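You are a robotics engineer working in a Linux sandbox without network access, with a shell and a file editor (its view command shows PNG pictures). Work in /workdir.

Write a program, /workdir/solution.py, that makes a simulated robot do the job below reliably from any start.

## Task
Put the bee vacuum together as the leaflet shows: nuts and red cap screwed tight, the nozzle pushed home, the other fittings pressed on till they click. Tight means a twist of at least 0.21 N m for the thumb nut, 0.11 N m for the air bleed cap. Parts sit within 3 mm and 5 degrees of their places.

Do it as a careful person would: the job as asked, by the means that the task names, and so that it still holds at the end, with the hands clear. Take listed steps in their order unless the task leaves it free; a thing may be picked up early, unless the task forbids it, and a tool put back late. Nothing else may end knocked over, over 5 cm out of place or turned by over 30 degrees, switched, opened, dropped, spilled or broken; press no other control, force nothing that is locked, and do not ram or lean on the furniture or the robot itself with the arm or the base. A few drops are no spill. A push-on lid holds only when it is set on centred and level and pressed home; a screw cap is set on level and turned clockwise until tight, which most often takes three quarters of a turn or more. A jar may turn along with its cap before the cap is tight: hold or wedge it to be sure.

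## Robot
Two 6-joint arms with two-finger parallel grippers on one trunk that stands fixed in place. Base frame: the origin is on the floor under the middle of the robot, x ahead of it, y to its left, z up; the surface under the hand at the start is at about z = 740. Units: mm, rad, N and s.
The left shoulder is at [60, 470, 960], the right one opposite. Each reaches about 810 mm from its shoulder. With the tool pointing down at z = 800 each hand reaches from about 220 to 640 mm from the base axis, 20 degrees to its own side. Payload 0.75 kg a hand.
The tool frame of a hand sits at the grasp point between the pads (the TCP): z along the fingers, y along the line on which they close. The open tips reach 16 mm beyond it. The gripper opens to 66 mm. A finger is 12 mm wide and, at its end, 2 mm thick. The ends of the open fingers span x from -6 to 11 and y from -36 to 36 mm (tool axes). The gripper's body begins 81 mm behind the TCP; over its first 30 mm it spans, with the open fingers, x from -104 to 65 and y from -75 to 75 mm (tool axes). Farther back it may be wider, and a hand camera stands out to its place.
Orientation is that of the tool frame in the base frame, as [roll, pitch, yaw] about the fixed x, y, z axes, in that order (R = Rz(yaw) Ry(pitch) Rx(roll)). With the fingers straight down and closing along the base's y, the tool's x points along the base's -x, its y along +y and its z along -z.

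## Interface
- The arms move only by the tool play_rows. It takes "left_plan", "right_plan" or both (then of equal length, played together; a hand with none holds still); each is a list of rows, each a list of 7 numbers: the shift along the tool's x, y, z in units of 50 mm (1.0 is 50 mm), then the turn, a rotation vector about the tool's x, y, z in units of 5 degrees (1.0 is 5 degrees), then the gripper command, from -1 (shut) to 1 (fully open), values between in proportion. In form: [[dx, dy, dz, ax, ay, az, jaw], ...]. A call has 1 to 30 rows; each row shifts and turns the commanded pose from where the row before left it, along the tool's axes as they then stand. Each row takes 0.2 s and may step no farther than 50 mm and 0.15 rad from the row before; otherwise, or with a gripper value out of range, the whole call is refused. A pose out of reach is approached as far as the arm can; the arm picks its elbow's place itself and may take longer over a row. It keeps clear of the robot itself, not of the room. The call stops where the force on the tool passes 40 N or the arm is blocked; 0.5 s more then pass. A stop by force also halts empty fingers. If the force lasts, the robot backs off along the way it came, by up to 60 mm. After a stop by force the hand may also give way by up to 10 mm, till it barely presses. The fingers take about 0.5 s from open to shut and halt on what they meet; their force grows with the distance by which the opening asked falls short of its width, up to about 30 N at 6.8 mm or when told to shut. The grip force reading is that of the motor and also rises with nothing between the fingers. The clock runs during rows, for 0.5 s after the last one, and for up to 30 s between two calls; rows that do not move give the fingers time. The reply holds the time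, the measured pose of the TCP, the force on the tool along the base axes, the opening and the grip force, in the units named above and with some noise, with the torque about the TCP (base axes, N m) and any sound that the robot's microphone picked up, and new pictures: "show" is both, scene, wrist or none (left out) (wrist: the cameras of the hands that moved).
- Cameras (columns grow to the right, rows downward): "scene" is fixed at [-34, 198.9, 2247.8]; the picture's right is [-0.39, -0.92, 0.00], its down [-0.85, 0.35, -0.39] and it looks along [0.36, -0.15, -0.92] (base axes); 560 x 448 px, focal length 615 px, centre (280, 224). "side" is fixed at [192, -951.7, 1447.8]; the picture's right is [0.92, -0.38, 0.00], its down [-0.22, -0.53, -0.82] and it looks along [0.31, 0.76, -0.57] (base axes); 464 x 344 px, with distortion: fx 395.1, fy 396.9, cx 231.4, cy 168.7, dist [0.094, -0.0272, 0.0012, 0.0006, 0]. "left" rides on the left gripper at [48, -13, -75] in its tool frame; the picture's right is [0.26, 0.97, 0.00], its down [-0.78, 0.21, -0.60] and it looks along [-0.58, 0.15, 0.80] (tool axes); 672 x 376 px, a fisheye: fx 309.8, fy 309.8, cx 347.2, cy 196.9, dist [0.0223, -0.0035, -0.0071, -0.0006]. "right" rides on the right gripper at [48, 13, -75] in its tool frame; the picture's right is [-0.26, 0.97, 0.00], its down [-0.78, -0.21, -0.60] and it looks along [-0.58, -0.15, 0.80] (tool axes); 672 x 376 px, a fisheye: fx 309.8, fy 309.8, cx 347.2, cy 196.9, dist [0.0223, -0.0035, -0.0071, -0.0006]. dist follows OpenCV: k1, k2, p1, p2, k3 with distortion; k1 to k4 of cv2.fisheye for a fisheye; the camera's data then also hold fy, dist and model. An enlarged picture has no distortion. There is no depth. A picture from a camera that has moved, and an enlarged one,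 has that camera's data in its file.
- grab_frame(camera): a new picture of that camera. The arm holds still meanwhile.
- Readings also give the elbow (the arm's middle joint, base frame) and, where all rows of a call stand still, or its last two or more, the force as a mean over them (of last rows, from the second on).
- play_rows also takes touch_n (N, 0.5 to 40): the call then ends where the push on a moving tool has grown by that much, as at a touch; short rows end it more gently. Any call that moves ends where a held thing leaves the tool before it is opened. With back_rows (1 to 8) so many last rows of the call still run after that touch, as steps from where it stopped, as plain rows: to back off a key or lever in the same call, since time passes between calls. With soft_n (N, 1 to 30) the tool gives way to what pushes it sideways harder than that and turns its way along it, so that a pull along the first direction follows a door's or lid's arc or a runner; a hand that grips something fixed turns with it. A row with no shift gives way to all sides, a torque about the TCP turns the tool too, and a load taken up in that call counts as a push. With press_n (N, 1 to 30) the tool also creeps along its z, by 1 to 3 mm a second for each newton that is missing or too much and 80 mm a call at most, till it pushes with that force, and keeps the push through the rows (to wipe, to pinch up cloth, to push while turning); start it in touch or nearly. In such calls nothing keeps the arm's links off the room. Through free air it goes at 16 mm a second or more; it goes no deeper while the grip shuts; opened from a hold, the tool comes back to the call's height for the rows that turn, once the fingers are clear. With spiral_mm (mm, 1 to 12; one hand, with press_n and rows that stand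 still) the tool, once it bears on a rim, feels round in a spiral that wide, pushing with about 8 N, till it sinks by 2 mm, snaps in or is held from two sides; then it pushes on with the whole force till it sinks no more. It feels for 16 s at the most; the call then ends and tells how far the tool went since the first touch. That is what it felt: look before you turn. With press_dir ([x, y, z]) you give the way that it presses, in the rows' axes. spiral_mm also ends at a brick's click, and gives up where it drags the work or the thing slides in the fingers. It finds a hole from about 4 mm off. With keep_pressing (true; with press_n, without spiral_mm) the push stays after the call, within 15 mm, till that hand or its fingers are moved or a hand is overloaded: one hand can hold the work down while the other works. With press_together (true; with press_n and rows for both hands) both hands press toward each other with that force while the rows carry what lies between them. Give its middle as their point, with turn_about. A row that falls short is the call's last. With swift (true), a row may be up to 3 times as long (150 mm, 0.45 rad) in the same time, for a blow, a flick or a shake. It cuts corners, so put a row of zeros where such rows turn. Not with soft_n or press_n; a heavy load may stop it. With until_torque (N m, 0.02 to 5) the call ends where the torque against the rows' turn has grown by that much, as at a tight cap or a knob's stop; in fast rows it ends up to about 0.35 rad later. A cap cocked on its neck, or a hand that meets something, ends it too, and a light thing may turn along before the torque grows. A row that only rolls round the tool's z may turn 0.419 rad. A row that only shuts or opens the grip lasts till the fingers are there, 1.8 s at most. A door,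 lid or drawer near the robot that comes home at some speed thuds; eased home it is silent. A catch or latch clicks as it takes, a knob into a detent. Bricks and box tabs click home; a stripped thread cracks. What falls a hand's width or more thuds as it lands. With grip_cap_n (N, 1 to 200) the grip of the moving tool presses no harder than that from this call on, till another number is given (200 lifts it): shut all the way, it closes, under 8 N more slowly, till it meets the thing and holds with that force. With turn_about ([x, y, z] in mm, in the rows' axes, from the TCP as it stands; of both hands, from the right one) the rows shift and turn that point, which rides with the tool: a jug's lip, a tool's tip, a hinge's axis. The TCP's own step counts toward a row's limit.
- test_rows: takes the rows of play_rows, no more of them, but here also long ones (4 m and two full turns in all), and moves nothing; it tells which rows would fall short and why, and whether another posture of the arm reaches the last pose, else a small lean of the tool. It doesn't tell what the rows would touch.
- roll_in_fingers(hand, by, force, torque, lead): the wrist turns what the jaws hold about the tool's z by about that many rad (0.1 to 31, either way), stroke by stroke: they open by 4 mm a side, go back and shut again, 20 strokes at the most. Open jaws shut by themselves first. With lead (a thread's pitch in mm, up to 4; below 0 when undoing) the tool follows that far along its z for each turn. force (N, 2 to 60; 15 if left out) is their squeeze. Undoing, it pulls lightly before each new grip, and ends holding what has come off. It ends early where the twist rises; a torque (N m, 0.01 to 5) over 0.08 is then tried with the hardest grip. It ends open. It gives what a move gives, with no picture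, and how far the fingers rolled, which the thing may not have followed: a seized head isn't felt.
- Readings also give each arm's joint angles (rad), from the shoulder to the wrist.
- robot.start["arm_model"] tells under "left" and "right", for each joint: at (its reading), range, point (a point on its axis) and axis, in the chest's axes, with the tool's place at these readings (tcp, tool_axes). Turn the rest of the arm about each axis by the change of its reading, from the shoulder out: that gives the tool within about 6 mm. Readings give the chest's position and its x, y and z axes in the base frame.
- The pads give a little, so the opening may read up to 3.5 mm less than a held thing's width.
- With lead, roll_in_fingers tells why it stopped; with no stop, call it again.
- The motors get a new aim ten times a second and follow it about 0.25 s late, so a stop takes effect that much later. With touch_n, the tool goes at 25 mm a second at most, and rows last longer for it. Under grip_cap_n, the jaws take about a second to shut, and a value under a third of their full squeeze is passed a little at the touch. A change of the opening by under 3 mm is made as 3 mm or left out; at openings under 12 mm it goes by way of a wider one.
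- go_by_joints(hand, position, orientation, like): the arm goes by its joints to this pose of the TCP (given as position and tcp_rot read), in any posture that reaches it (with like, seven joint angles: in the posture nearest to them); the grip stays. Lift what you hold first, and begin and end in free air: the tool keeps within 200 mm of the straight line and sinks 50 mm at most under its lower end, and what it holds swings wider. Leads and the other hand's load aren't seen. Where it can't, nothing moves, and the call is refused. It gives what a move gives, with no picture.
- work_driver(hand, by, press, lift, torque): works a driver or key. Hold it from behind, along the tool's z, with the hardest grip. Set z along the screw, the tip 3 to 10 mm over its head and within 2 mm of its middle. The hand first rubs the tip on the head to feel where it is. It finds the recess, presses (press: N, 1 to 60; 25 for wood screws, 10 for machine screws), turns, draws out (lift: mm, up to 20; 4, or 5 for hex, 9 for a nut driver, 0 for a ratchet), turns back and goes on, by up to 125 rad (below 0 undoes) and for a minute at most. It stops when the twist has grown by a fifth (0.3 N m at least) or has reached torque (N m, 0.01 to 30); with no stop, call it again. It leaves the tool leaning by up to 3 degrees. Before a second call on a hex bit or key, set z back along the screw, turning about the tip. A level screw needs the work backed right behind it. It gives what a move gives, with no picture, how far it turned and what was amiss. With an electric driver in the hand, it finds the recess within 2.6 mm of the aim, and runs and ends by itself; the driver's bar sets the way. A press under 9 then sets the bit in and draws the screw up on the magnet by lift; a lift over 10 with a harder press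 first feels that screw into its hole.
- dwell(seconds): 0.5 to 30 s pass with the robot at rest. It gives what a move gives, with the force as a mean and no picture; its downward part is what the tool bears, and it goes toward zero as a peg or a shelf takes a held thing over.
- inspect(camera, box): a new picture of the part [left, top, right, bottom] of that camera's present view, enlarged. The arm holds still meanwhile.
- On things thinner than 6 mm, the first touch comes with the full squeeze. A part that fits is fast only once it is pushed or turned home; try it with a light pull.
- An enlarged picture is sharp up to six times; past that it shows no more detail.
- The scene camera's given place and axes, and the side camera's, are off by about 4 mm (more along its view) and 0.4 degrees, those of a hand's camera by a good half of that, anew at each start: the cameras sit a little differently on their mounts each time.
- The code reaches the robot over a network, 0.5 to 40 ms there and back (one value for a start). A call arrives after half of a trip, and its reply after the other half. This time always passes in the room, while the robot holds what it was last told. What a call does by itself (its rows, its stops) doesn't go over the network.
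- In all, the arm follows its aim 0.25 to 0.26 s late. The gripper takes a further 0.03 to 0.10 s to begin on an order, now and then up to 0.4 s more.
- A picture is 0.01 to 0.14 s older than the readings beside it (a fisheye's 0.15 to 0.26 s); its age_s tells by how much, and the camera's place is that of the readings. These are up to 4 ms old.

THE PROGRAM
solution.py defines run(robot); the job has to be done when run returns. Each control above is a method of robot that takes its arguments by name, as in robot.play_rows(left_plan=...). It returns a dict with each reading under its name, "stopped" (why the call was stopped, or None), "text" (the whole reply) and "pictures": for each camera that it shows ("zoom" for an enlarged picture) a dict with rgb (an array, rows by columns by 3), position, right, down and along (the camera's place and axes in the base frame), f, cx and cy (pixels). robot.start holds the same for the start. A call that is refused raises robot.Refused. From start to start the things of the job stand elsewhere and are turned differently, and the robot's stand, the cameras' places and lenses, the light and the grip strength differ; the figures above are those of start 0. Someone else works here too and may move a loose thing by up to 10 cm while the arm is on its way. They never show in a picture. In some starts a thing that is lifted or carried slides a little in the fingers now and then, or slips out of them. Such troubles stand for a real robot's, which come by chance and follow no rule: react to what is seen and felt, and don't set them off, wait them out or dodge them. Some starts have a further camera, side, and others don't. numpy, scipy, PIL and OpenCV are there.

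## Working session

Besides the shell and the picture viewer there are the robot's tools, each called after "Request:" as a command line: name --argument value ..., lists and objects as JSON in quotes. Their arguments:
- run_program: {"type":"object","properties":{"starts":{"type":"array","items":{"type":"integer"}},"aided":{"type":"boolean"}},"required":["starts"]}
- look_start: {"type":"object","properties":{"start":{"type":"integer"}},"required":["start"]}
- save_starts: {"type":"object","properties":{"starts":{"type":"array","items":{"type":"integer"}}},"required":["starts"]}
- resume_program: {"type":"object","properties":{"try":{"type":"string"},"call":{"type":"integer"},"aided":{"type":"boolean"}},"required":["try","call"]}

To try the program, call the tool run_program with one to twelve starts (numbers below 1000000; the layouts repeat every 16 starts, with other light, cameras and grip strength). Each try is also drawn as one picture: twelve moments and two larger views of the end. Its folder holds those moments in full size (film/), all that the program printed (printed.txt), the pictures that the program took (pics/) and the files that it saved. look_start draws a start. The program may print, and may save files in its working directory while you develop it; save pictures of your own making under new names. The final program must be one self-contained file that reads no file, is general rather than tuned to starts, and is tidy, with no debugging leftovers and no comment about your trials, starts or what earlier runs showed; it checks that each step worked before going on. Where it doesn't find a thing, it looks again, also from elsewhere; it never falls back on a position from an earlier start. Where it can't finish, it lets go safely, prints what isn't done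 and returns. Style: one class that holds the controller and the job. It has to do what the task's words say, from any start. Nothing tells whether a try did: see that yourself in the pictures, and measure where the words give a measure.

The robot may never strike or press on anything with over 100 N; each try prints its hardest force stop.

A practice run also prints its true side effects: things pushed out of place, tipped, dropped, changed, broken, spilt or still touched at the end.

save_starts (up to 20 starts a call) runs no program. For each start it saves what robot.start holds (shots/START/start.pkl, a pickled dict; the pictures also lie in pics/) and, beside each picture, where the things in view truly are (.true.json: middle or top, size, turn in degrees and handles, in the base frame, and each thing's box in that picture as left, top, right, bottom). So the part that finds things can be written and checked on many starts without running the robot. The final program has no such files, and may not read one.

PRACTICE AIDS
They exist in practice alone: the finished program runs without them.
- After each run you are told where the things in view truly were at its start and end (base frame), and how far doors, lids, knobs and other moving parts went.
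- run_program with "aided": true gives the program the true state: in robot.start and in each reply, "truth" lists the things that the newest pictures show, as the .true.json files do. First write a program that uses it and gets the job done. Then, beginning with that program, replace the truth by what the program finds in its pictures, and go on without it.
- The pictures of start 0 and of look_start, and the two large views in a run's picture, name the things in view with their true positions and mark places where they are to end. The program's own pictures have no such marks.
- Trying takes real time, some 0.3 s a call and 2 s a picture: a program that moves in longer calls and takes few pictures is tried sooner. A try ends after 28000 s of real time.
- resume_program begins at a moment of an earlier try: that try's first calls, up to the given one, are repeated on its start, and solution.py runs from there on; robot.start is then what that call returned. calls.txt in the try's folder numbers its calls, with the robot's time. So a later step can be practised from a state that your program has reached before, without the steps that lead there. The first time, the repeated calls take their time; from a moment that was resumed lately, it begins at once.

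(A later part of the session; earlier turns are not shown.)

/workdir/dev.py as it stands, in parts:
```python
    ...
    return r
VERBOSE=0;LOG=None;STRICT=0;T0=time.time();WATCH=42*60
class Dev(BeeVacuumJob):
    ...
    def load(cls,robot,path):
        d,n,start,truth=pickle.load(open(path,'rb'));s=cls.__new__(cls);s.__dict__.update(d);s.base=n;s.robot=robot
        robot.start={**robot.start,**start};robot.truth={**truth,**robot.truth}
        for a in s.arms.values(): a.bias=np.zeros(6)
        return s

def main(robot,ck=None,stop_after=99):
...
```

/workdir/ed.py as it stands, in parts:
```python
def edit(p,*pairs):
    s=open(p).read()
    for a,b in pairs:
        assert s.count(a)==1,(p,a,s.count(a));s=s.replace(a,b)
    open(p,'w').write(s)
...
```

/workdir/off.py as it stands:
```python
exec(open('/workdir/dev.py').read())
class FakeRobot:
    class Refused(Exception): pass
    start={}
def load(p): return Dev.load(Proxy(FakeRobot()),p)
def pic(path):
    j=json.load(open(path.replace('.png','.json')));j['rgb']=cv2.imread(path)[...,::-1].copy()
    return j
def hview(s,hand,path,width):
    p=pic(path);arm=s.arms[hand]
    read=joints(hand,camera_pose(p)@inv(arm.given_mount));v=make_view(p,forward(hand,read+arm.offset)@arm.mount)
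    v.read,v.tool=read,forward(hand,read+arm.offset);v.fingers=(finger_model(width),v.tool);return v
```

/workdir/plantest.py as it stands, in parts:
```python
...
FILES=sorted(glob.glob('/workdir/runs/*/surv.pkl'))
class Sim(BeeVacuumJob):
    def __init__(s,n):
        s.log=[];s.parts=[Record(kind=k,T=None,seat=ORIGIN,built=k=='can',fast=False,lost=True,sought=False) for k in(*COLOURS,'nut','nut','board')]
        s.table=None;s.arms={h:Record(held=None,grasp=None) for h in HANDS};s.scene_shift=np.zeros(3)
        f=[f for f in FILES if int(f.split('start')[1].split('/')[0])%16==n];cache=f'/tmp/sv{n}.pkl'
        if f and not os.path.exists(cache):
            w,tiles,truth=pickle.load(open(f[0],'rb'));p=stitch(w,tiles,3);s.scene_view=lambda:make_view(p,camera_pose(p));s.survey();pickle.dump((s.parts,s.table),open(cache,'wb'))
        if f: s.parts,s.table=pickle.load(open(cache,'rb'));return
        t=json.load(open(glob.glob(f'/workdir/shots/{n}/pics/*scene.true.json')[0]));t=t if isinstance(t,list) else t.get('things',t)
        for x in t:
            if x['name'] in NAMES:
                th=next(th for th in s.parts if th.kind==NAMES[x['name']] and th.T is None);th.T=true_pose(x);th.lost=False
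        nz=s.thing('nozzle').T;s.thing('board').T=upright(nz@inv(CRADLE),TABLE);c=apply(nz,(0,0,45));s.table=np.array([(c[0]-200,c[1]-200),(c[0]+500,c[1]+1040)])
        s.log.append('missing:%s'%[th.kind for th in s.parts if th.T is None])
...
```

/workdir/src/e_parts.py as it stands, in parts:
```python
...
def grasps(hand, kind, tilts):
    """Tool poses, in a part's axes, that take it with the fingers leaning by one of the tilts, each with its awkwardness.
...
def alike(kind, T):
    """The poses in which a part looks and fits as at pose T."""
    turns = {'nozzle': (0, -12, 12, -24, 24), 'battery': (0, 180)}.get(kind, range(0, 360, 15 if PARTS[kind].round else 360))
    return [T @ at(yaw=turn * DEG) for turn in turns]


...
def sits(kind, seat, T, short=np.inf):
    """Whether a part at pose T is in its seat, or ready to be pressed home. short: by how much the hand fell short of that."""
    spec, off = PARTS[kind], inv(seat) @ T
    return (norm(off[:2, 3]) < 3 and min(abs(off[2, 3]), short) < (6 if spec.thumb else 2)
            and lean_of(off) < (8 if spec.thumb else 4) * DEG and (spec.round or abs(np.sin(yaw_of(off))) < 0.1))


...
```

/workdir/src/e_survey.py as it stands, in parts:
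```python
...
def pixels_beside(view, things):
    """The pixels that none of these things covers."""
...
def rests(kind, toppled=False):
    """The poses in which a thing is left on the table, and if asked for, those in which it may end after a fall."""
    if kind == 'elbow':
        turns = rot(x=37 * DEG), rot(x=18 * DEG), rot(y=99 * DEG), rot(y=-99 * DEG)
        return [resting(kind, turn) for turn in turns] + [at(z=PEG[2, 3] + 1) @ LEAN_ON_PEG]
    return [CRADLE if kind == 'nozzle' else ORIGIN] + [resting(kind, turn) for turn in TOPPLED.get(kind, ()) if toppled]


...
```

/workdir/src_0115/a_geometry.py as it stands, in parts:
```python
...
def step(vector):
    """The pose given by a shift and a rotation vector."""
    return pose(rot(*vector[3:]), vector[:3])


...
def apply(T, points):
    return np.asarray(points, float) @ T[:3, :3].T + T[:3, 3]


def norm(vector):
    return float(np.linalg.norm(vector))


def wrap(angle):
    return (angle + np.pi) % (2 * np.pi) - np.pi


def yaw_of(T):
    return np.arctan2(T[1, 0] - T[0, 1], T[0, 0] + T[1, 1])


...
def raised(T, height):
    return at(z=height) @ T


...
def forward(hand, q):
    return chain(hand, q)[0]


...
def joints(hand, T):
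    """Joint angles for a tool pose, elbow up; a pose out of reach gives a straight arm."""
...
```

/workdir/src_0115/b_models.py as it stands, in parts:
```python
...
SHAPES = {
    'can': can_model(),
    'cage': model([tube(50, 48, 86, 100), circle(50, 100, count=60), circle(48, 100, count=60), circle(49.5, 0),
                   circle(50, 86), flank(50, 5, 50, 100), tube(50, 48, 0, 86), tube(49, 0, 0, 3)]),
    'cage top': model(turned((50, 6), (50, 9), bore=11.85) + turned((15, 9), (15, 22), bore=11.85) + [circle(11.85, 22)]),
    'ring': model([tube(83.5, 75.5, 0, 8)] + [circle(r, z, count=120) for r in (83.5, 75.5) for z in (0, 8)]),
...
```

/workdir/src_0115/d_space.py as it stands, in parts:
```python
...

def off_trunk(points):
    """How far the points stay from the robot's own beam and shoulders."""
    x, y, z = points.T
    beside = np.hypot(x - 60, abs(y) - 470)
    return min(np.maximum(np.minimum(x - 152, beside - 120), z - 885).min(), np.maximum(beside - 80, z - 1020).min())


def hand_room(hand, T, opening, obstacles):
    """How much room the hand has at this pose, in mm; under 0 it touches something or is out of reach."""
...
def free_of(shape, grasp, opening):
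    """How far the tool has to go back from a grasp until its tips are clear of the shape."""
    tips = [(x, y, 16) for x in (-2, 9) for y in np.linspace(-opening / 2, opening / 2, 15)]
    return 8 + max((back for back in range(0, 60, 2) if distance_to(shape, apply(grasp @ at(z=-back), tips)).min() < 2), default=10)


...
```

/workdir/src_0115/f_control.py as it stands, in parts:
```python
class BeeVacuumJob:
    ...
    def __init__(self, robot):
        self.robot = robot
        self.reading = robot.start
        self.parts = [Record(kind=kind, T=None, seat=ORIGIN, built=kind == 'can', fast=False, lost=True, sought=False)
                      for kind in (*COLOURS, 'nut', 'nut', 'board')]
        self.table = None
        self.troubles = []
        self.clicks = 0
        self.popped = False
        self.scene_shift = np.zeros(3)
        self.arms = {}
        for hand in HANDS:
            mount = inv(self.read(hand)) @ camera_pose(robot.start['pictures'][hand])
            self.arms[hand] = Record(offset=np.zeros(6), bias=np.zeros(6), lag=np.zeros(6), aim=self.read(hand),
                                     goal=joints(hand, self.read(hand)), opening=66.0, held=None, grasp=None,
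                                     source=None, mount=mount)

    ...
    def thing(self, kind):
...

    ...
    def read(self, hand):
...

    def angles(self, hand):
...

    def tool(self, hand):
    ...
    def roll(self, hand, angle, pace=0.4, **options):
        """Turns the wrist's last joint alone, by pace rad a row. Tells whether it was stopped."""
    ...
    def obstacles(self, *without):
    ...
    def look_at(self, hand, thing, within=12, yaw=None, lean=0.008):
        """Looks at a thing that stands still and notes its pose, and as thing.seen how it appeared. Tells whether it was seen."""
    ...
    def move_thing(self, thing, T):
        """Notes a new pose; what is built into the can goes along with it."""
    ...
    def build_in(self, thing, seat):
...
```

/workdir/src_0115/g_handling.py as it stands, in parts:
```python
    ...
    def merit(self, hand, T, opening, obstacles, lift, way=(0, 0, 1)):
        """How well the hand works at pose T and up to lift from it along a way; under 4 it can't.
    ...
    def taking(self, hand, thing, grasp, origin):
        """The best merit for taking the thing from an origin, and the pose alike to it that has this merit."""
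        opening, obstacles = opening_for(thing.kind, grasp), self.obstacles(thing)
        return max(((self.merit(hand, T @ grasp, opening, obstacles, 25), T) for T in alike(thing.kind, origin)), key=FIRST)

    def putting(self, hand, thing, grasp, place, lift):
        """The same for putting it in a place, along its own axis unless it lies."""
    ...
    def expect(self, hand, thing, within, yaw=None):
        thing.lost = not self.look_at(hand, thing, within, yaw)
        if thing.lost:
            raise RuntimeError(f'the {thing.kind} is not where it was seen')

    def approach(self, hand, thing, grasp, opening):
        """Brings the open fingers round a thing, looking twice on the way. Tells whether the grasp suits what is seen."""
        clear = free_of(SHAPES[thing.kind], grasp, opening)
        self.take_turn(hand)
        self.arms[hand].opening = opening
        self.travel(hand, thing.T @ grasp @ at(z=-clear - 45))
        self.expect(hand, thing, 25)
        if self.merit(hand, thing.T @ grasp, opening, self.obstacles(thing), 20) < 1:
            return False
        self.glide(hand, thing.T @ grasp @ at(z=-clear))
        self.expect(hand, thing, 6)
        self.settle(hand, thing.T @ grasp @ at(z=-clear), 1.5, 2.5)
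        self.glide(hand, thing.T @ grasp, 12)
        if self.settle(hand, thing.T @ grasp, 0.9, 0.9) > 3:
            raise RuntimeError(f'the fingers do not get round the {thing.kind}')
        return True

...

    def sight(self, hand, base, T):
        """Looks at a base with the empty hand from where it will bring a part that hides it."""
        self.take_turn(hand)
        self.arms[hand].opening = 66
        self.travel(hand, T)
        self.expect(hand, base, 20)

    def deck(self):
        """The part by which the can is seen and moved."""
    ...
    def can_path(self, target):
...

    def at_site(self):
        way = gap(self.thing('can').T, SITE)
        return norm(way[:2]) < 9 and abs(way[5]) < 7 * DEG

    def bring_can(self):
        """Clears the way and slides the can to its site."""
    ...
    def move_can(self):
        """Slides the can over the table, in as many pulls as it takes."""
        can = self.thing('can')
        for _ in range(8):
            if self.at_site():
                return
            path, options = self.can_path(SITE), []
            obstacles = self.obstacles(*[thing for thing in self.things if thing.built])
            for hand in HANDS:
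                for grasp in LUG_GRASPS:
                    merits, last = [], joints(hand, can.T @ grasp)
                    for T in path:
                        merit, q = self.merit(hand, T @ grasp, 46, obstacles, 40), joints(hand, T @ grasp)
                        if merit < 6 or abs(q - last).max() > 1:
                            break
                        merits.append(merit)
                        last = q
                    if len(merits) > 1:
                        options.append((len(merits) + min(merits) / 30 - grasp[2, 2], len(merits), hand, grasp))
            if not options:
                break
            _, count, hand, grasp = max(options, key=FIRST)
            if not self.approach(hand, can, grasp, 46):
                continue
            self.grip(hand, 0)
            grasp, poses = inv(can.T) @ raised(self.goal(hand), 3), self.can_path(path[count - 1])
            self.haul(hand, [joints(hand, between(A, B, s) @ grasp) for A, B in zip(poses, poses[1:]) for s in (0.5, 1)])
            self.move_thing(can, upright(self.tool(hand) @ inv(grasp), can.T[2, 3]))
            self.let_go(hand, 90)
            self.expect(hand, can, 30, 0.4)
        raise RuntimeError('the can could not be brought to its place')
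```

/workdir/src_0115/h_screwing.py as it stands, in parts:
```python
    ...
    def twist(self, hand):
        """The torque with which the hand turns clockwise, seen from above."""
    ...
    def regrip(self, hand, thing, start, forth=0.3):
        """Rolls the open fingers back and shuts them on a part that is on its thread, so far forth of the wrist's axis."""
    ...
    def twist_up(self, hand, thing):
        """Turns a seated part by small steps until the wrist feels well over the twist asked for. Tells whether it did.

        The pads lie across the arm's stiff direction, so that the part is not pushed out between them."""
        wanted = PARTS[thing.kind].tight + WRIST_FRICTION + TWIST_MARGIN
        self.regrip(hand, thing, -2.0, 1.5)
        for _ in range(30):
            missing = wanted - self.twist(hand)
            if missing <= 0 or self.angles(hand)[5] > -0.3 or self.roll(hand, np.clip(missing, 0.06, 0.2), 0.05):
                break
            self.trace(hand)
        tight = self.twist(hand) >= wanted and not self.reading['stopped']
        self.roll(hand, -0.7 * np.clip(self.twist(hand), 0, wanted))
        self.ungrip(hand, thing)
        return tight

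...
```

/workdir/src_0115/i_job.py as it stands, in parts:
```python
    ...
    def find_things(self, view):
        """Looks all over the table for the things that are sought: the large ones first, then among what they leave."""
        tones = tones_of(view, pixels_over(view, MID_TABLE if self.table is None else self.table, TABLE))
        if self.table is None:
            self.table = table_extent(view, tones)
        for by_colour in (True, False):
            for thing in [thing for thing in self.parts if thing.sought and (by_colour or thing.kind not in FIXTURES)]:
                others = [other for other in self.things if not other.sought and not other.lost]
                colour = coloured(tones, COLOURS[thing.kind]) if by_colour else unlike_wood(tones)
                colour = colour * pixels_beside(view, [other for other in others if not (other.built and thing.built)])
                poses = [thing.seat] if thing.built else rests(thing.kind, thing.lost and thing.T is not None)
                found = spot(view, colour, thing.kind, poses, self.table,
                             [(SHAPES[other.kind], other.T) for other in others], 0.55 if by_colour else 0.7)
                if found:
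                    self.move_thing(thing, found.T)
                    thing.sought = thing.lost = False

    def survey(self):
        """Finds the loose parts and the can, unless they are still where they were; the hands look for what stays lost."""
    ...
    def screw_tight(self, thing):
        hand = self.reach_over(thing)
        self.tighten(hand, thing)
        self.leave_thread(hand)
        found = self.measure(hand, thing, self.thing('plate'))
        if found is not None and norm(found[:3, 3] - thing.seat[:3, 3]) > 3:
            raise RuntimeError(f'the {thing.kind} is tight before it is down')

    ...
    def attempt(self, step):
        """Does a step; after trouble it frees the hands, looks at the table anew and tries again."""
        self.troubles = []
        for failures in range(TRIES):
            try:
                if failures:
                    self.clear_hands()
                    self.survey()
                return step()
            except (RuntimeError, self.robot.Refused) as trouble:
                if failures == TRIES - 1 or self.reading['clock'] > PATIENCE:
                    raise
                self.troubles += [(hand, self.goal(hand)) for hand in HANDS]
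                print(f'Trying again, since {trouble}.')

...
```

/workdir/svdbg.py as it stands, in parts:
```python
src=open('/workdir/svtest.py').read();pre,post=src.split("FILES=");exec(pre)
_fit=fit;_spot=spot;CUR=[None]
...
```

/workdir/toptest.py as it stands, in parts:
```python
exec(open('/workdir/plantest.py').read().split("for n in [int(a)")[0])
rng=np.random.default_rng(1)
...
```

View /tmp/o.jpg

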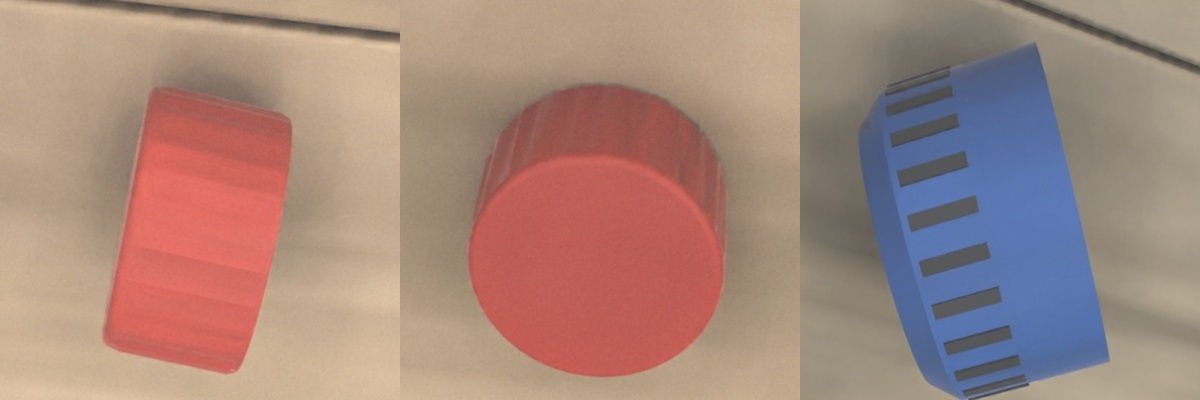

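```bash
cd /workdir; sed -n 80,96p src/b_models.py; python - <<'EOF'
from ed import *
edit('src/d_space.py',('''def off_trunk(points):''','''def above_table(kind, T):
    """Pose T, raised as far as a hand has seen it sunk into the table."""
    return raised(T, max(0.0, TABLE - apply(T, SHAPES[kind].points)[:, 2].min()))


def off_trunk(points):'''))
edit('src/g_handling.py',
("""        return max(((self.merit(hand, T @ grasp, opening, obstacles, 25), T) for T in alike(thing.kind, origin)), key=FIRST)""",
"""        origins = alike(thing.kind, above_table(thing.kind, origin))
        return max(((self.merit(hand, T @ grasp, opening, obstacles, 25), T) for T in origins), key=FIRST)"""),
("""        if self.merit(hand, thing.T @ grasp, opening, self.obstacles(thing), 20) < 1:""",
"""        if self.merit(hand, above_table(thing.kind, thing.T) @ grasp, opening, self.obstacles(thing), 20) < 1:"""))
edit('src/e_parts.py',("""    return (norm(off[:2, 3]) < 3 and min(abs(off[2, 3]), short) < (6 if spec.thumb else 2)""",
"""    return (norm(off[:2, 3]) < 3 and off[2, 3] > -7 and min(off[2, 3], short) < (6 if spec.thumb else 2)"""))
edit('src/i_job.py',("""        if found is not None and norm(found[:3, 3] - thing.seat[:3, 3]) > 3:
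            raise RuntimeError(f'the {thing.kind} is tight""","""        if found is not None and found[2, 3] - thing.seat[2, 3] > 3:
            raise RuntimeError(f'the {thing.kind} is tight"""))
EOF
python - <<'EOF'
exec(open('/workdir/off.py').read())
for k in SHAPES: print(k,round(SHAPES[k].points[:,2].min(),1),end='; ')
for r in rests('elbow'): print(apply(r,SHAPES['elbow'].points)[:,2].min())
EOF
ls runs/076_start9/ov/11[6-9].jpg; python mont.py /tmp/o.jpg 4 0.6 runs/076_start9/ov/118.jpg runs/076_start3/ov/047.jpg runs/076_start8/ov/045.jpg runs/076_start9/ov/058.jpg
```

```text
    return model(pieces)


def plate_model():
    seat, neck = MOTOR_SEAT, BLEED_NECK
    pieces = [tube(83, 0, 0, 5), tube(82, 0, 0, 6),
              tube(15, 12, 6, 25), circle(13.8, 26, count=24), circle(11.9, 26), circle(15, 6, count=24),
              tube(24, 20, 6, 12.8, seat), tube(22.8, 21.2, 6, 14, seat), circle(24, 6, seat), circle(20, 6, seat),
              circle(23.3, 13.5, seat, 24), circle(4, 6, seat, 8),
              tube(11, 7, 6, 15.5, neck), circle(9.5, 17, neck, 14), circle(6.9, 17, neck, 20)]
    pieces += [circle(4, 6, seat @ at(yaw=k * 60 * DEG) @ at(12), 8) for k in range(6)]
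    pieces += [circle(r, z, count=20, span=span) for span in BETWEEN_LUGS for r, z in ((82, 6), (83, 5))]
    for lug in LUGS:
        pieces += [circle(12, 6, lug, 14, (-86, 86)), circle(12, 0, lug, 8, (-86, 86)), tube(12, 0, 0, 6, lug),
                   block((-18, -11, 0), (0, 11, 6), lug)]
        pieces += [line((-16, y, 6), (-4, y, 6), lug, 4) for y in (-11, 11)]
    for bay in (BATTERY_BAY, BATTERY_BAY @ at(yaw=np.pi)):
can 0.0; cage 0.0; cage top 6.0; ring 0.0; plate 0.0; stud 0.5; nut 0.0; cap 0.0; filter 0.0; motor 0.0; battery 0.0; muffler 0.0; elbow 0.0; board 8.0; leaflet 2.0; tin 0.0; nozzle 0.0; 0.0
0.0
0.0
0.0
6.745417147004772
runs/076_start9/ov/116.jpg
runs/076_start9/ov/117.jpg
runs/076_start9/ov/118.jpg
```

View /tmp/o.jpg

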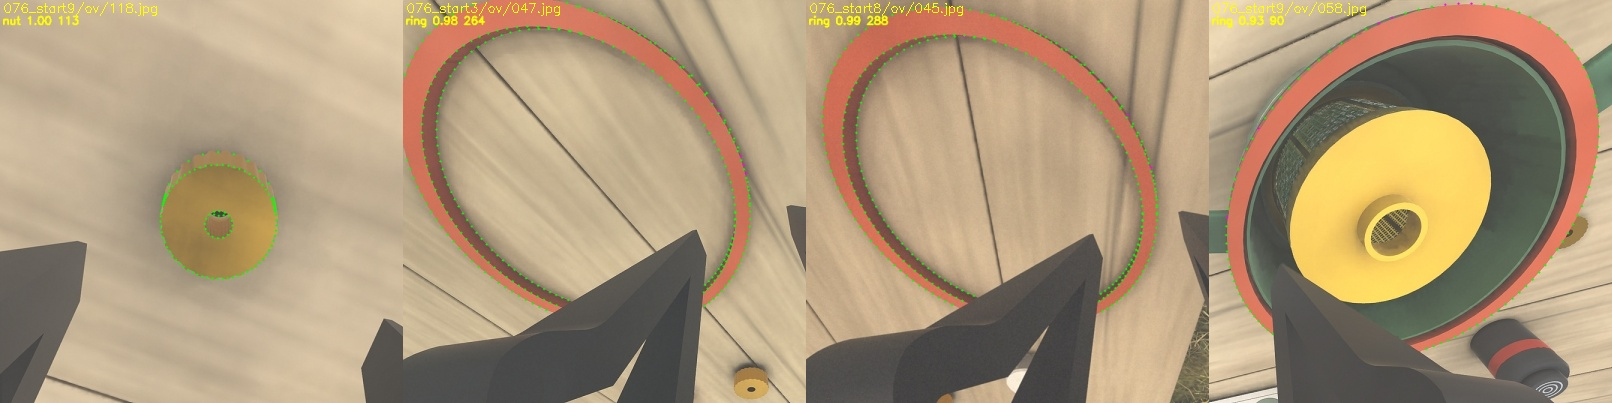

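```bash
cd /workdir; grep -A16 "^# 16" runs/076_start10/printed.txt | cut -c1-110 | tail -7; python - <<'EOF'
exec(open('/workdir/off.py').read())
L=[json.loads(l) for l in open('/workdir/runs/076_start10/log.jsonl')]
for e in L:
    if 700<=e['n']<=722:
        r=e['r'];q=np.array(e['aim']['left']);T=forward('left',q)
        print(e['n'],e['name'],e['st'][-45:],e['rows'],r['left_position'],'aim',T[:3,3].round(),q.round(2),'trunk',round(off_trunk(apply(T,HAND_BODY))))
EOF
```

```text
# 17 tightening the cap: call 750 clock 1113 cpu 73 ov163
  [770 play_rows] stopped in row 8 (left hand): the torque grew by the amount asked; the commanded pose is now
   measured cap (array([  0.12, -56.88, 128.53]), 'lean 0.1')
   TRUE on can cap [ -0.3 -57.2 129. ] tilt 0 yaw 143
# 18 filter: call 787 clock 1168 cpu 75 ov171
 take filter left at [627. 240. 740.] lean 0 tilt 12 merit 4.2 call 787
   width 37.2 grasp off [-1.4 -0.   1.1 -0.1 -0.6  0.2]
701 play_rows lay_hold>approach>glide>follow>play_rows>call 8 [250.5, 244.4, 780.1] aim [252. 244. 782.] [-0.85  0.24  2.35 -0.06  0.51 -2.17] trunk 19
703 play_rows lay_hold>approach>glide>follow>play_rows>call 8 [251.1, 245.8, 763.3] aim [252. 245. 762.] [-0.85  0.31  2.35 -0.06  0.44 -2.17] trunk 19
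704 go_by_joints ke>lay_hold>approach>glide>follow>anchor>call 0 [251.3, 246.2, 763.4] aim [254. 243. 767.] [-0.85  0.3   2.35 -0.06  0.45 -2.18] trunk 20
705 play_rows lay_hold>approach>glide>follow>play_rows>call 3 [251.7, 245.7, 762.8] aim [252. 245. 762.] [-0.85  0.31  2.35 -0.06  0.44 -2.17] trunk 19
706 play_rows ay_hold>approach>settle>follow>play_rows>call 1 [252.8, 243.6, 761.5] aim [255. 241. 762.] [-0.85  0.32  2.34 -0.06  0.44 -2.17] trunk 21
707 play_rows ay_hold>approach>settle>follow>play_rows>call 1 [253.6, 243.1, 761.3] aim [252. 246. 760.] [-0.84  0.32  2.35 -0.06  0.44 -2.17] trunk 19
708 go_by_joints e>lay_hold>approach>settle>follow>anchor>call 0 [253.8, 243.7, 761.4] aim [257. 240. 765.] [-0.84  0.31  2.34 -0.06  0.44 -2.16] trunk 22
709 play_rows ay_hold>approach>settle>follow>play_rows>call 1 [253.9, 243.4, 761.1] aim [250. 246. 762.] [-0.85  0.31  2.35 -0.06  0.44 -2.17] trunk 17
710 go_by_joints e>lay_hold>approach>settle>follow>anchor>call 0 [253.3, 244.1, 761.1] aim [257. 241. 765.] [-0.85  0.31  2.34 -0.06  0.44 -2.17] trunk 22
711 play_rows ay_hold>approach>settle>follow>play_rows>call 1 [253.3, 244.0, 761.0] aim [249. 247. 761.] [-0.85  0.31  2.36 -0.06  0.44 -2.17] trunk 16
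712 go_by_joints e>lay_hold>approach>settle>follow>anchor>call 0 [253.3, 244.2, 761.0] aim [257. 241. 765.] [-0.84  0.31  2.34 -0.06  0.44 -2.16] trunk 22
713 play_rows ay_hold>approach>settle>follow>play_rows>call 1 [253.3, 244.0, 761.0] aim [248. 247. 761.] [-0.85  0.31  2.36 -0.06  0.44 -2.17] trunk 15
714 go_by_joints e>lay_hold>approach>settle>follow>anchor>call 0 [253.2, 244.3, 761.1] aim [257. 241. 765.] [-0.84  0.31  2.34 -0.06  0.44 -2.16] trunk 22
715 play_rows ay_hold>approach>settle>follow>play_rows>call 1 [252.0, 245.5, 760.1] aim [246. 248. 760.] [-0.85  0.31  2.36 -0.06  0.44 -2.17] trunk 14
716 go_by_joints e>lay_hold>approach>settle>follow>anchor>call 0 [252.0, 245.5, 760.1] aim [255. 243. 764.] [-0.84  0.31  2.34 -0.06  0.44 -2.16] trunk 21
717 play_rows t_cap>fetch>take>lay_hold>grip>play_rows>call 3 [252.1, 245.6, 760.1] aim [255. 243. 764.] [-0.84  0.31  2.34 -0.06  0.44 -2.16] trunk 21
718 play_rows rt_cap>fetch>take>glide>follow>play_rows>call 9 [246.7, 248.9, 781.5] aim [250. 243. 789.] [-0.85  0.22  2.35 -0.06  0.53 -2.17] trunk 17
720 play_rows _thread>carry_to>travel>follow>play_rows>call 29 [311.3, 96.9, 913.9] aim [310.  96. 917.] [-0.95  0.37  1.56 -0.07  1.2  -2.72] trunk 114
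```

```bash
cd /workdir; sed -n '/^# 7 /,/^# 12/p' runs/076_start13/printed.txt | cut -c1-130; python - <<'EOF'
exec(open('/workdir/off.py').read())
for d in sorted(glob.glob('/workdir/runs/076_start*')):
    out=[]
    for k in (7,8,9,10,11,12,13,16,18):
        f=d+'/ck_%02d.pkl'%k
        if os.path.exists(f):
            s=load(f);C=s.thing('can').T;out.append('%d,%d,%d'%(*(C[:2,3]-SITE[:2,3]).round(),round(wrap(yaw_of(C)-yaw_of(SITE))/DEG)))
    print(d[-7:],*out)
EOF
```

```text
# 7 nut 1: call 292 clock 500 cpu 61 ov66
 take nut left at [453. 400. 740.] lean 0 tilt 0 merit 5.5 call 292
   width 25.7 grasp off [ 0.5 -0.   0.9 -0.  -0.1 -0.7]
   TRUE on can nut [  0.2  97.8 131. ] tilt 0 yaw 120
# 8 nut 2: call 375 clock 627 cpu 65 ov83
 take nut left at [442. 323. 740.] lean 0 tilt 0 merit 5.6 call 375
   width 27.1 grasp off [ 1.  -0.1  0.6  0.2  0.5 -0.4]
   TRUE on can nut [-92.  -31.8 131. ] tilt 0 yaw -94
   TRUE on can nut [ -0.1  99.2 131. ] tilt 0 yaw 120
# 9 nut 3: call 453 clock 753 cpu 73 ov100
 take nut left at [249. -67. 740.] lean 0 tilt 0 merit 5.4 call 453
   width 26.7 grasp off [-0.3 -0.1 -0.6 -0.1  0.1 -0.5]
   TRUE on can nut [ 91.8 -32.1 131. ] tilt 0 yaw -174
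   TRUE on can nut [-91.6 -33.  131. ] tilt 0 yaw -94
   TRUE on can nut [ -0.9  98.9 131. ] tilt 0 yaw 120
# 10 tightening nut 1: call 538 clock 879 cpu 77 ov117
  [581 play_rows] stopped in row 3 (left hand): the torque grew by the amount asked; the commanded pose is now the measured one
!! call 608 ov124 screw_tight>tighten>stroke>regrip the nut is not seen between the fingers
Trying again, since the nut is not seen between the fingers.
# 10 tightening nut 1: call 623 clock 998 cpu 81 ov124
  [635 play_rows] stopped in row 3 (left hand): the torque grew by the amount asked; the commanded pose is now the measured one
   measured nut (array([ 92.37, -34.61, 128.38]), 'lean 0.9')
   TRUE on can nut [ 92.1 -33.7 129. ] tilt 0 yaw -156
   TRUE on can nut [-91.8 -32.7 131. ] tilt 0 yaw -97
   TRUE on can nut [  0.6  99.1 131. ] tilt 0 yaw 120
# 11 tightening nut 2: call 659 clock 1044 cpu 83 ov131
  [683 play_rows] stopped in row 8 (left hand): the torque grew by the amount asked; the commanded pose is now the measured one
  [708 play_rows] stopped in row 2 (left hand): the torque grew by the amount asked; the commanded pose is now the measured one
  [733 play_rows] stopped in row 2 (left hand): the torque grew by the amount asked; the commanded pose is now the measured one
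   measured nut (array([ -0.15,  96.89, 128.42]), 'lean 0.1')
   TRUE on can nut [ 92.1 -33.7 129. ] tilt 0 yaw -148
   TRUE on can nut [-91.8 -32.7 131. ] tilt 0 yaw -97
   TRUE on can nut [  0.7  97.7 129. ] tilt 0 yaw -102
# 12 tightening nut 3: call 759 clock 1176 cpu 89 ov143
_start0 2,2,0 1,7,3 -2,10,2 -5,8,2 -4,9,2 -9,11,-2 -9,12,-3 -10,12,-4 -12,13,-6
_start1 2,-3,0 2,4,-1 -1,8,-3 -3,3,-3 -5,7,-3 -4,7,-4 -5,9,-4 -5,9,-4
start10 -4,0,-1 -2,2,-2 -7,6,-3 -9,6,-4 -11,5,-5 -11,6,-5 -11,6,-6 -11,6,-6 -13,7,-8
start13 -2,-3,-2 0,-1,-3 -4,2,-3 -7,-1,-4 -37,-9,7 -36,-8,7 -37,-6,6 -37,-3,7
start14 3,-5,0 3,-3,0 1,-2,-1 -1,-5,0 -2,-4,0 -3,-5,-1 -8,-6,-3 -10,-6,-5 -11,-6,-6
start15 2,-5,0 4,-3,-3 2,2,-5 3,0,-3 2,3,-1 -4,4,-7 -6,5,-9 -8,5,-11 -10,7,-13
_start2 -2,-2,-1 -1,-3,-1 -4,0,-1 -2,-2,1 -4,-2,1 -5,2,-1 -5,-1,-1 -7,-1,-3 -10,2,-6
_start3
_start6
_start7
_start8
_start9 -1,-1,-2 0,-1,-2 -3,6,-4
```

```bash
cd /workdir; cat > lg.py <<'EOF'
"""lg.py run_start from to hand"""
exec(open('/workdir/off.py').read())
d,a,b,h=sys.argv[1],int(sys.argv[2]),int(sys.argv[3]),sys.argv[4]
for l in open(f'/workdir/runs/{d}/log.jsonl'):
    e=json.loads(l)
    if a<=e['n']<=b:
        r=e['r'];st=[x for x in e['st'].split('>') if x not in('play_rows','call','follow')]
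        print(e['n'],'>'.join(st[-2:]),e['rows'],r[h+'_position'],'q5 %.2f'%r[h+'_joint angles'][6],'w',r[h+'_width'],'F',r[h+'_ft_force'],'tz',r[h+'_wrist_torque'][2],(r.get('stopped') or '')[:30])
EOF
python lg.py 076_start13 578 608 left
```

```text
578 regrip>settle 1 [381.4, 35.7, 886.2] q5 2.70 w 43.9 F [-1.8, 1.4, 0.2] tz -0.01 
579 regrip>settle 1 [381.5, 34.0, 887.6] q5 2.70 w 43.9 F [0.6, 0.5, 0.0] tz 0.01 
580 regrip>grip 3 [382.0, 32.5, 889.4] q5 2.70 w 26.4 F [0.9, -2.3, 0.9] tz 0.01 
581 stroke>roll 25 [380.6, 31.1, 889.9] q5 2.29 w 25.7 F [0.2, -1.1, -1.0] tz -0.11 stopped in row 3 (left hand): 
582 roll>anchor 0 [380.6, 31.0, 889.6] q5 2.29 w 25.7 F [2.9, -4.6, 2.2] tz 0.16 
583 ungrip>grip 3 [380.5, 30.9, 889.7] q5 2.29 w 43.9 F [1.0, -1.3, -0.5] tz 0.02 
584 regrip>roll 3 [380.4, 31.1, 888.9] q5 1.95 w 43.9 F [1.3, -3.7, -0.2] tz -0.02 
586 twist_up>regrip 2 [381.5, 37.4, 889.0] q5 1.93 w 43.9 F [3.0, -4.2, 0.6] tz 0.03 
587 regrip>settle 1 [380.6, 35.5, 886.1] q5 1.95 w 43.9 F [-2.1, 2.3, -0.6] tz 0.0 
588 regrip>settle 1 [378.7, 38.5, 882.5] q5 1.95 w 43.6 F [3.7, -4.9, 0.8] tz 0.02 
589 regrip>settle 1 [382.2, 36.4, 889.7] q5 1.95 w 43.9 F [-2.3, 2.4, -0.7] tz -0.01 
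590 regrip>settle 1 [382.1, 38.0, 886.6] q5 1.94 w 43.9 F [0.1, 1.5, -0.1] tz 0.02 
591 regrip>settle 1 [382.9, 36.3, 888.5] q5 1.94 w 43.9 F [-2.1, 3.6, -1.1] tz 0.0 
592 regrip>settle 1 [381.3, 37.2, 885.9] q5 1.94 w 43.9 F [1.0, -0.5, 1.0] tz -0.03 
593 regrip>grip 3 [380.2, 37.1, 885.4] q5 1.94 w 26.7 F [0.2, -1.1, 2.6] tz -0.06 
594 twist_up>roll 7 [381.1, 37.5, 885.4] q5 1.76 w 25.7 F [-0.3, -0.8, 0.2] tz 0.2 
595 twist_up>roll 5 [381.4, 37.2, 885.4] q5 1.63 w 25.7 F [-2.3, 2.4, -0.4] tz 0.27 
596 twist_up>roll 4 [381.5, 37.0, 885.3] q5 1.54 w 26.1 F [-1.9, 1.7, 0.6] tz 0.27 
597 twist_up>roll 4 [381.6, 37.1, 885.4] q5 1.46 w 26.1 F [1.2, -1.4, 0.9] tz 0.14 
598 twist_up>roll 7 [381.5, 36.6, 885.3] q5 1.26 w 26.1 F [2.9, -4.7, 1.7] tz 0.13 
599 twist_up>roll 7 [380.8, 35.5, 885.1] q5 1.05 w 26.7 F [1.4, -3.3, 1.7] tz 0.13 
600 twist_up>roll 7 [379.7, 34.3, 884.8] q5 0.84 w 27.1 F [0.7, -1.6, 0.6] tz 0.11 
601 twist_up>roll 7 [378.5, 33.0, 885.2] q5 0.62 w 26.1 F [1.1, -1.4, -2.8] tz -0.09 
602 twist_up>roll 7 [377.2, 32.2, 885.1] q5 0.45 w 25.7 F [0.9, -4.5, 0.5] tz 0.05 
603 twist_up>roll 7 [374.4, 30.8, 884.9] q5 0.26 w 26.4 F [0.6, -5.4, 2.8] tz 0.14 
604 twist_up>roll 7 [371.5, 27.5, 885.2] q5 0.04 w 25.7 F [1.7, -7.3, 2.8] tz -0.03 
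605 twist_up>roll 3 [371.0, 26.2, 885.6] q5 0.04 w 24.8 F [1.3, -9.4, 4.0] tz 0.05 
606 ungrip>grip 3 [377.6, 32.4, 885.3] q5 0.04 w 43.9 F [-0.8, -1.7, -0.3] tz 0.07 
607 regrip>roll 9 [386.6, 42.8, 884.2] q5 2.68 w 43.6 F [0.8, 3.4, 1.9] tz -0.11 
```

```bash
cd /workdir; cat > tw.py <<'EOF'
import json,glob,sys
for d in sorted(glob.glob(f'/workdir/runs/{sys.argv[1]}_start*/log.jsonl')):
    out=[];cur=None
    for l in open(d):
        e=json.loads(l)
        if 'twist_up>roll' in e['st'] and e['name']=='play_rows':
            h=e['h'][0];cur=cur or [];cur.append(round(100*e['r'][h+'_wrist_torque'][2]))
        elif cur: out.append(cur[:-1]);cur=None
    if out: print(d.split('/')[-2][4:],' | '.join(' '.join(map(str,c)) for c in out))
EOF
python tw.py 076
```

```text
start0 6 17 29 30 29 39 | 6 5 7 2 7 7 10 12 14 | 10 23 21 43 | 18 29 31 34 31 22 10 35 | 43 | 25 16 17 32 36 | 26 30 35 | 20 23 38
start1 22 18 9 27 31 32 41 | 9 7 12 7 7 12 19 14 16 | 34 33 27 22 1 51 | 11 26 29 30 35 | 53 | 35 | 22 3 28 35
start10 7 21 28 33 31 39 | 7 11 20 17 21 18 24 27 35 | 15 30 32 20 17 6 38 | 24 18 13 37 | 23 37 | 12 36 | 21 17 31
start13 20 27 27 14 13 13 11 -9 5 14 -3 | 29 29 31 26 21 7 11 35 | 8 4 4 12 6 18 9 15 11 | 9 15 22 16 11 14 11 17 21 25 | 31 25 24 32 30 18 4 35 | 5 20 30 35 | 47 | 23 39 | 14 15 37
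start14 7 16 31 37 | 10 16 3 16 15 14 19 21 21 33 | 19 14 29 38 | 5 19 23 33 33 37 | 13 9 39 | 24 16 -10 42 | 38 | 30
start15 25 25 18 8 37 | 6 16 15 16 22 17 6 6 21 19 | 29 26 2 17 34 34 35 | 25 30 24 35 | 46 | 26 23 20 9 47 | 8 32 41 | 32
start2 7 20 41 | 10 11 5 8 8 15 15 30 30 32 35 | 28 32 35 | 18 59 | 13 29 33 49 | 28 33 38 | 29 30 35 | 34
```

```bash
cd /workdir; cat > drift.py <<'EOF'
exec(open('/workdir/off.py').read())
s=load('/workdir/runs/076_start15/ck_18.pkl');s.troubles=[];can=s.thing('can')
for t in s.things:
    if not t.built and t.kind not in FIXTURES: t.T=at(2000,0,TABLE)
for dx,dy,dyaw in eval(sys.argv[1]):
    s.move_thing(can,at(SITE[0,3]+dx,SITE[1,3]+dy,TABLE,yaw_of(SITE)+dyaw*DEG));out=[];done=[]
    for k in('filter','motor','battery','muffler','elbow','nozzle'):
        th=s.thing(k);spec=PARTS[k];place=can.T@spec.seat
        m={h:max((s.putting(h,th,g,place,spec.lift)[0],a) for g,a in grasps(h,k,spec.tilts)) for h in HANDS}
        out.append('%s L%.0f R%.0f'%(k[:4],max(0,m['left'][0]),max(0,m['right'][0])));s.build_in(th,spec.seat);done.append(th)
    for th in done: th.built=False;th.T=at(2000,0,TABLE)
    print(dx,dy,dyaw,*out,sep='  ',flush=True)
EOF
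python drift.py "[(0,0,0),(-10,7,-13),(-12,13,-6),(-37,-3,7),(10,10,-15),(-15,20,-20),(20,20,0),(0,30,-10),(0,-30,-10),(-40,0,-10),(10,10,10),(0,0,-25)]"
```

```text
0  0  0  filt L8 R0  moto L25 R0  batt L25 R18  muff L21 R0  elbo L10 R9  nozz L12 R16
-10  7  -13  filt L8 R0  moto L25 R0  batt L24 R14  muff L21 R0  elbo L9 R9  nozz L13 R15
-12  13  -6  filt L8 R0  moto L26 R0  batt L25 R12  muff L22 R0  elbo L9 R9  nozz L13 R15
-37  -3  7  filt L8 R0  moto L26 R3  batt L26 R21  muff L22 R4  elbo L10 R8  nozz L12 R16
10  10  -15  filt L8 R0  moto L26 R0  batt L24 R0  muff L22 R0  elbo L9 R8  nozz L13 R14
-15  20  -20  filt L8 R0  moto L26 R0  batt L24 R2  muff L22 R0  elbo L9 R8  nozz L13 R14
20  20  0  filt L8 R0  moto L26 R0  batt L25 R0  muff L22 R0  elbo L9 R9  nozz L13 R15
0  30  -10  filt L8 R0  moto L25 R0  batt L24 R0  muff L21 R0  elbo L9 R8  nozz L13 R14
0  -30  -10  filt L8 R0  moto L26 R1  batt L25 R19  muff L22 R0  elbo L9 R9  nozz L13 R15
-40  0  -10  filt L8 R0  moto L26 R3  batt L25 R18  muff L22 R0  elbo L9 R9  nozz L13 R15
10  10  10  filt L8 R0  moto L26 R0  batt L26 R1  muff L22 R0  elbo L10 R8  nozz L12 R16
0  0  -25  filt L8 R0  moto L25 R0  batt L23 R12  muff L21 R0  elbo L9 R8  nozz L14 R14
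```

```bash
cd /workdir; python - <<'EOF'
from ed import *
edit('src/h_screwing.py',("""        self.regrip(hand, thing, -2.0, 1.5)
        for _ in range(30):
            missing = wanted - self.twist(hand)
            if missing <= 0 or self.angles(hand)[5] > -0.3 or self.roll(hand, np.clip(missing, 0.06, 0.2), 0.05):
                break
""","""        self.regrip(hand, thing, -2.0, 1.5)
        start = self.tool(hand)
        for _ in range(30):
            missing, walked = wanted - self.twist(hand), norm((self.tool(hand) - start)[:2, 3]) > 3
            if missing <= 0 or walked or self.angles(hand)[5] > -0.3 or self.roll(hand, np.clip(missing, 0.06, 0.2), 0.05):
                break
"""))
edit('src/f_control.py',("""        self.parts = [Record(kind=kind, T=None, seat=ORIGIN, built=kind == 'can', fast=False, lost=True, sought=False)
""","""        self.parts = [Record(kind=kind, T=None, seat=ORIGIN, built=kind == 'can', fast=False, lost=True, sought=False, misses=0)
"""))
edit('src/g_handling.py',("""        thing.lost = not self.look_at(hand, thing, within, yaw)
        if thing.lost:
""","""        thing.lost = not self.look_at(hand, thing, within, yaw)
        thing.misses = thing.misses + 1 if thing.lost else 0
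        if thing.lost:
"""),
("""        can = self.thing('can')
        for _ in range(8):
            if self.at_site():
                return
            path, options = self.can_path(SITE), []
            obstacles = self.obstacles(*[thing for thing in self.things if thing.built])
            for hand in HANDS:
                for grasp in LUG_GRASPS:
                    merits, last = [], joints(hand, can.T @ grasp)
                    for T in path:
                        merit, q = self.merit(hand, T @ grasp, 46, obstacles, 40), joints(hand, T @ grasp)
                        if merit < 6 or abs(q - last).max() > 1:
                            break
                        merits.append(merit)
                        last = q
                    if len(merits) > 1:
                        options.append((len(merits) + min(merits) / 30 - grasp[2, 2], len(merits), hand, grasp))
""","""        can, deck = self.thing('can'), self.deck()
        for _ in range(8):
            if self.at_site():
                return
            path, options = self.can_path(SITE), []
            obstacles = self.obstacles(*[thing for thing in self.things if thing.built])
            for hand, grasp in product(HANDS, LUG_GRASPS):
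                merits, last = [], joints(hand, can.T @ grasp)
                for T in path if hand_room(hand, can.T @ grasp, 46, self.obstacles(can)) > 2 else ():
                    merit, q = self.merit(hand, T @ grasp, 46, obstacles, 40), joints(hand, T @ grasp)
                    if merit < 6 or abs(q - last).max() > 1:
                        break
                    merits.append(merit)
                    last = q
                if len(merits) > 1:
                    options.append((len(merits) + min(merits) / 30 - grasp[2, 2], len(merits), hand, grasp))
"""),
("""            if not self.approach(hand, can, grasp, 46):""","""            if not self.approach(hand, deck, inv(deck.seat) @ grasp, 46):"""),
("""            self.expect(hand, can, 30, 0.4)""","""            self.expect(hand, deck, 30, 0.4)"""),
("""    def at_site(self):
        way = gap(self.thing('can').T, SITE)
        return norm(way[:2]) < 9 and abs(way[5]) < 7 * DEG
""","""    def at_site(self, within=9, turned=7):
        way = gap(self.thing('can').T, SITE)
        return norm(way[:2]) < within and abs(way[5]) < turned * DEG
"""))
edit('src/i_job.py',("""                colour = colour * pixels_beside(view, [other for other in others if not (other.built and thing.built)])
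""","""                covering = [other for other in others if not (other.built and thing.built)]
                mistaken = by_colour and thing.misses > 1 and not thing.built
                colour = colour * pixels_beside(view, covering + [thing] * mistaken)
"""),
("""                    self.survey()
                return step()""","""                    self.survey()
                    if self.thing('plate').built and not self.at_site(45, 25):
                        self.bring_can()
                return step()"""))
for f in ('sv2.py','plantest.py','svtest.py'): 
    s=open(f).read().replace('sought=False)','sought=False,misses=0)');open(f,'w').write(s)
s=open('dev.py').read().replace("        for a in s.arms.values(): a.bias=np.zeros(6)\n","        for a in s.arms.values(): a.bias=np.zeros(6)\n        for t in s.parts: t.misses=getattr(t,'misses',0)\n").replace('WATCH=42*60','WATCH=72*60');open('dev.py','w').write(s)
EOF
cat > /tmp/a.py <<'EOF'
exec(open('/workdir/off.py').read())
for ck in ('05','07','13','19'):
    s=load(f'/workdir/runs/076_start10/ck_{ck}.pkl');can=s.thing('can');deck=s.deck()
    print(ck,[[(round(hand_room(h,can.T@g,46,s.obstacles(can))),round(s.merit(h,can.T@g,46,s.obstacles(deck),20))) for g in LUG_GRASPS] for h in HANDS],[free_of(SHAPES[deck.kind],inv(deck.seat)@g,46) for g in LUG_GRASPS[:4]])
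EOF
python /tmp/a.py
# use the new survey results for the offline planner
python - <<'EOF'
import re
s=open('/workdir/plantest.py').read()
a=s.index("        f=[f for f in FILES");b=s.index("    def sight(")
s=s[:a]+"        s.parts,s.table=pickle.load(open(f'/tmp/st/r{n}.pkl','rb'))\n"+s[b:]
open('/workdir/plantest.py','w').write(s)
EOF
(python svall.py 0 29 8 11 9 13 > /tmp/s1.txt & python svall.py 16 17 18 22 25 27 > /tmp/s2.txt; wait); cat /tmp/s1.txt /tmp/s2.txt
```

```text
05 [[(-100, -100), (-100, -100), (-100, -100), (-100, -100), (35, 15), (30, 25), (40, 22), (28, 7), (-100, -100), (-100, -100), (-100, -100), (-100, -100)], [(-100, -100), (-100, -100), (-100, -100), (-100, -100), (-100, -100), (7, -100), (-100, -100), (-100, -100), (35, 15), (30, 24), (40, 17), (36, 9)]] [38, 38, 28, 22]
07 [[(35, 20), (28, 18), (38, 15), (38, 13), (35, 15), (28, 24), (34, 15), (-100, -100), (35, 24), (28, 15), (-100, -100), (-100, -100)], [(-100, -100), (-100, -100), (-100, -100), (-100, -100), (-100, -100), (-100, -100), (-100, -100), (-100, -100), (-100, -100), (-100, -100), (38, 17), (38, 12)]] [34, 34, 34, 32]
13 [[(35, 20), (28, 17), (34, 15), (38, 12), (35, 15), (28, 25), (33, 15), (-100, -100), (35, 24), (28, 15), (-100, -100), (-100, -100)], [(-100, -100), (-100, -100), (-100, -100), (-100, -100), (-100, -100), (-100, -100), (-100, -100), (-100, -100), (2, 2), (-100, -100), (34, 18), (38, 12)]] [34, 34, 34, 32]
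19 [[(35, 21), (28, 17), (34, 14), (38, 10), (23, 14), (28, 25), (32, 16), (-100, -100), (35, 24), (28, 15), (-100, -100), (-100, -100)], [(-100, -100), (-100, -100), (-100, -100), (-100, -100), (-100, -100), (-100, -100), (-100, -100), (-100, -100), (8, -100), (-100, -100), (34, 18), (38, 12)]] [34, 34, 34, 32]
0 8s [242.0, -682.0] ['elbow at [ 638. -544.] true [656.0, -545.0, 761.0]'] tin:74/85 cag:88/45
29 7s [202.0, -698.0] [] cag:88/45
8 7s [258.0, -768.0] [] cag:96/38
11 7s [252.0, -582.0] [] tin:- fil:69/98
9 7s [218.0, -482.0] [] tin:75/84 fil:73/97
13 19s [222.0, -688.0] [] tin:68/84 cag:78/39 nut:98/27 nut:-
16 8s [258.0, -672.0] [] cag:86/53
17 33s [268.0, -778.0] [] tin:- cag:73/61 mot:94/45 fil:81/47
18 7s [262.0, -538.0] [] tin:-
22 8s [178.0, -642.0] [] tin:72/84 cag:81/44
25 8s [212.0, -482.0] [] tin:77/64 cag:69/49
27 6s [268.0, -578.0] [] cag:87/41 nut:91/26
```

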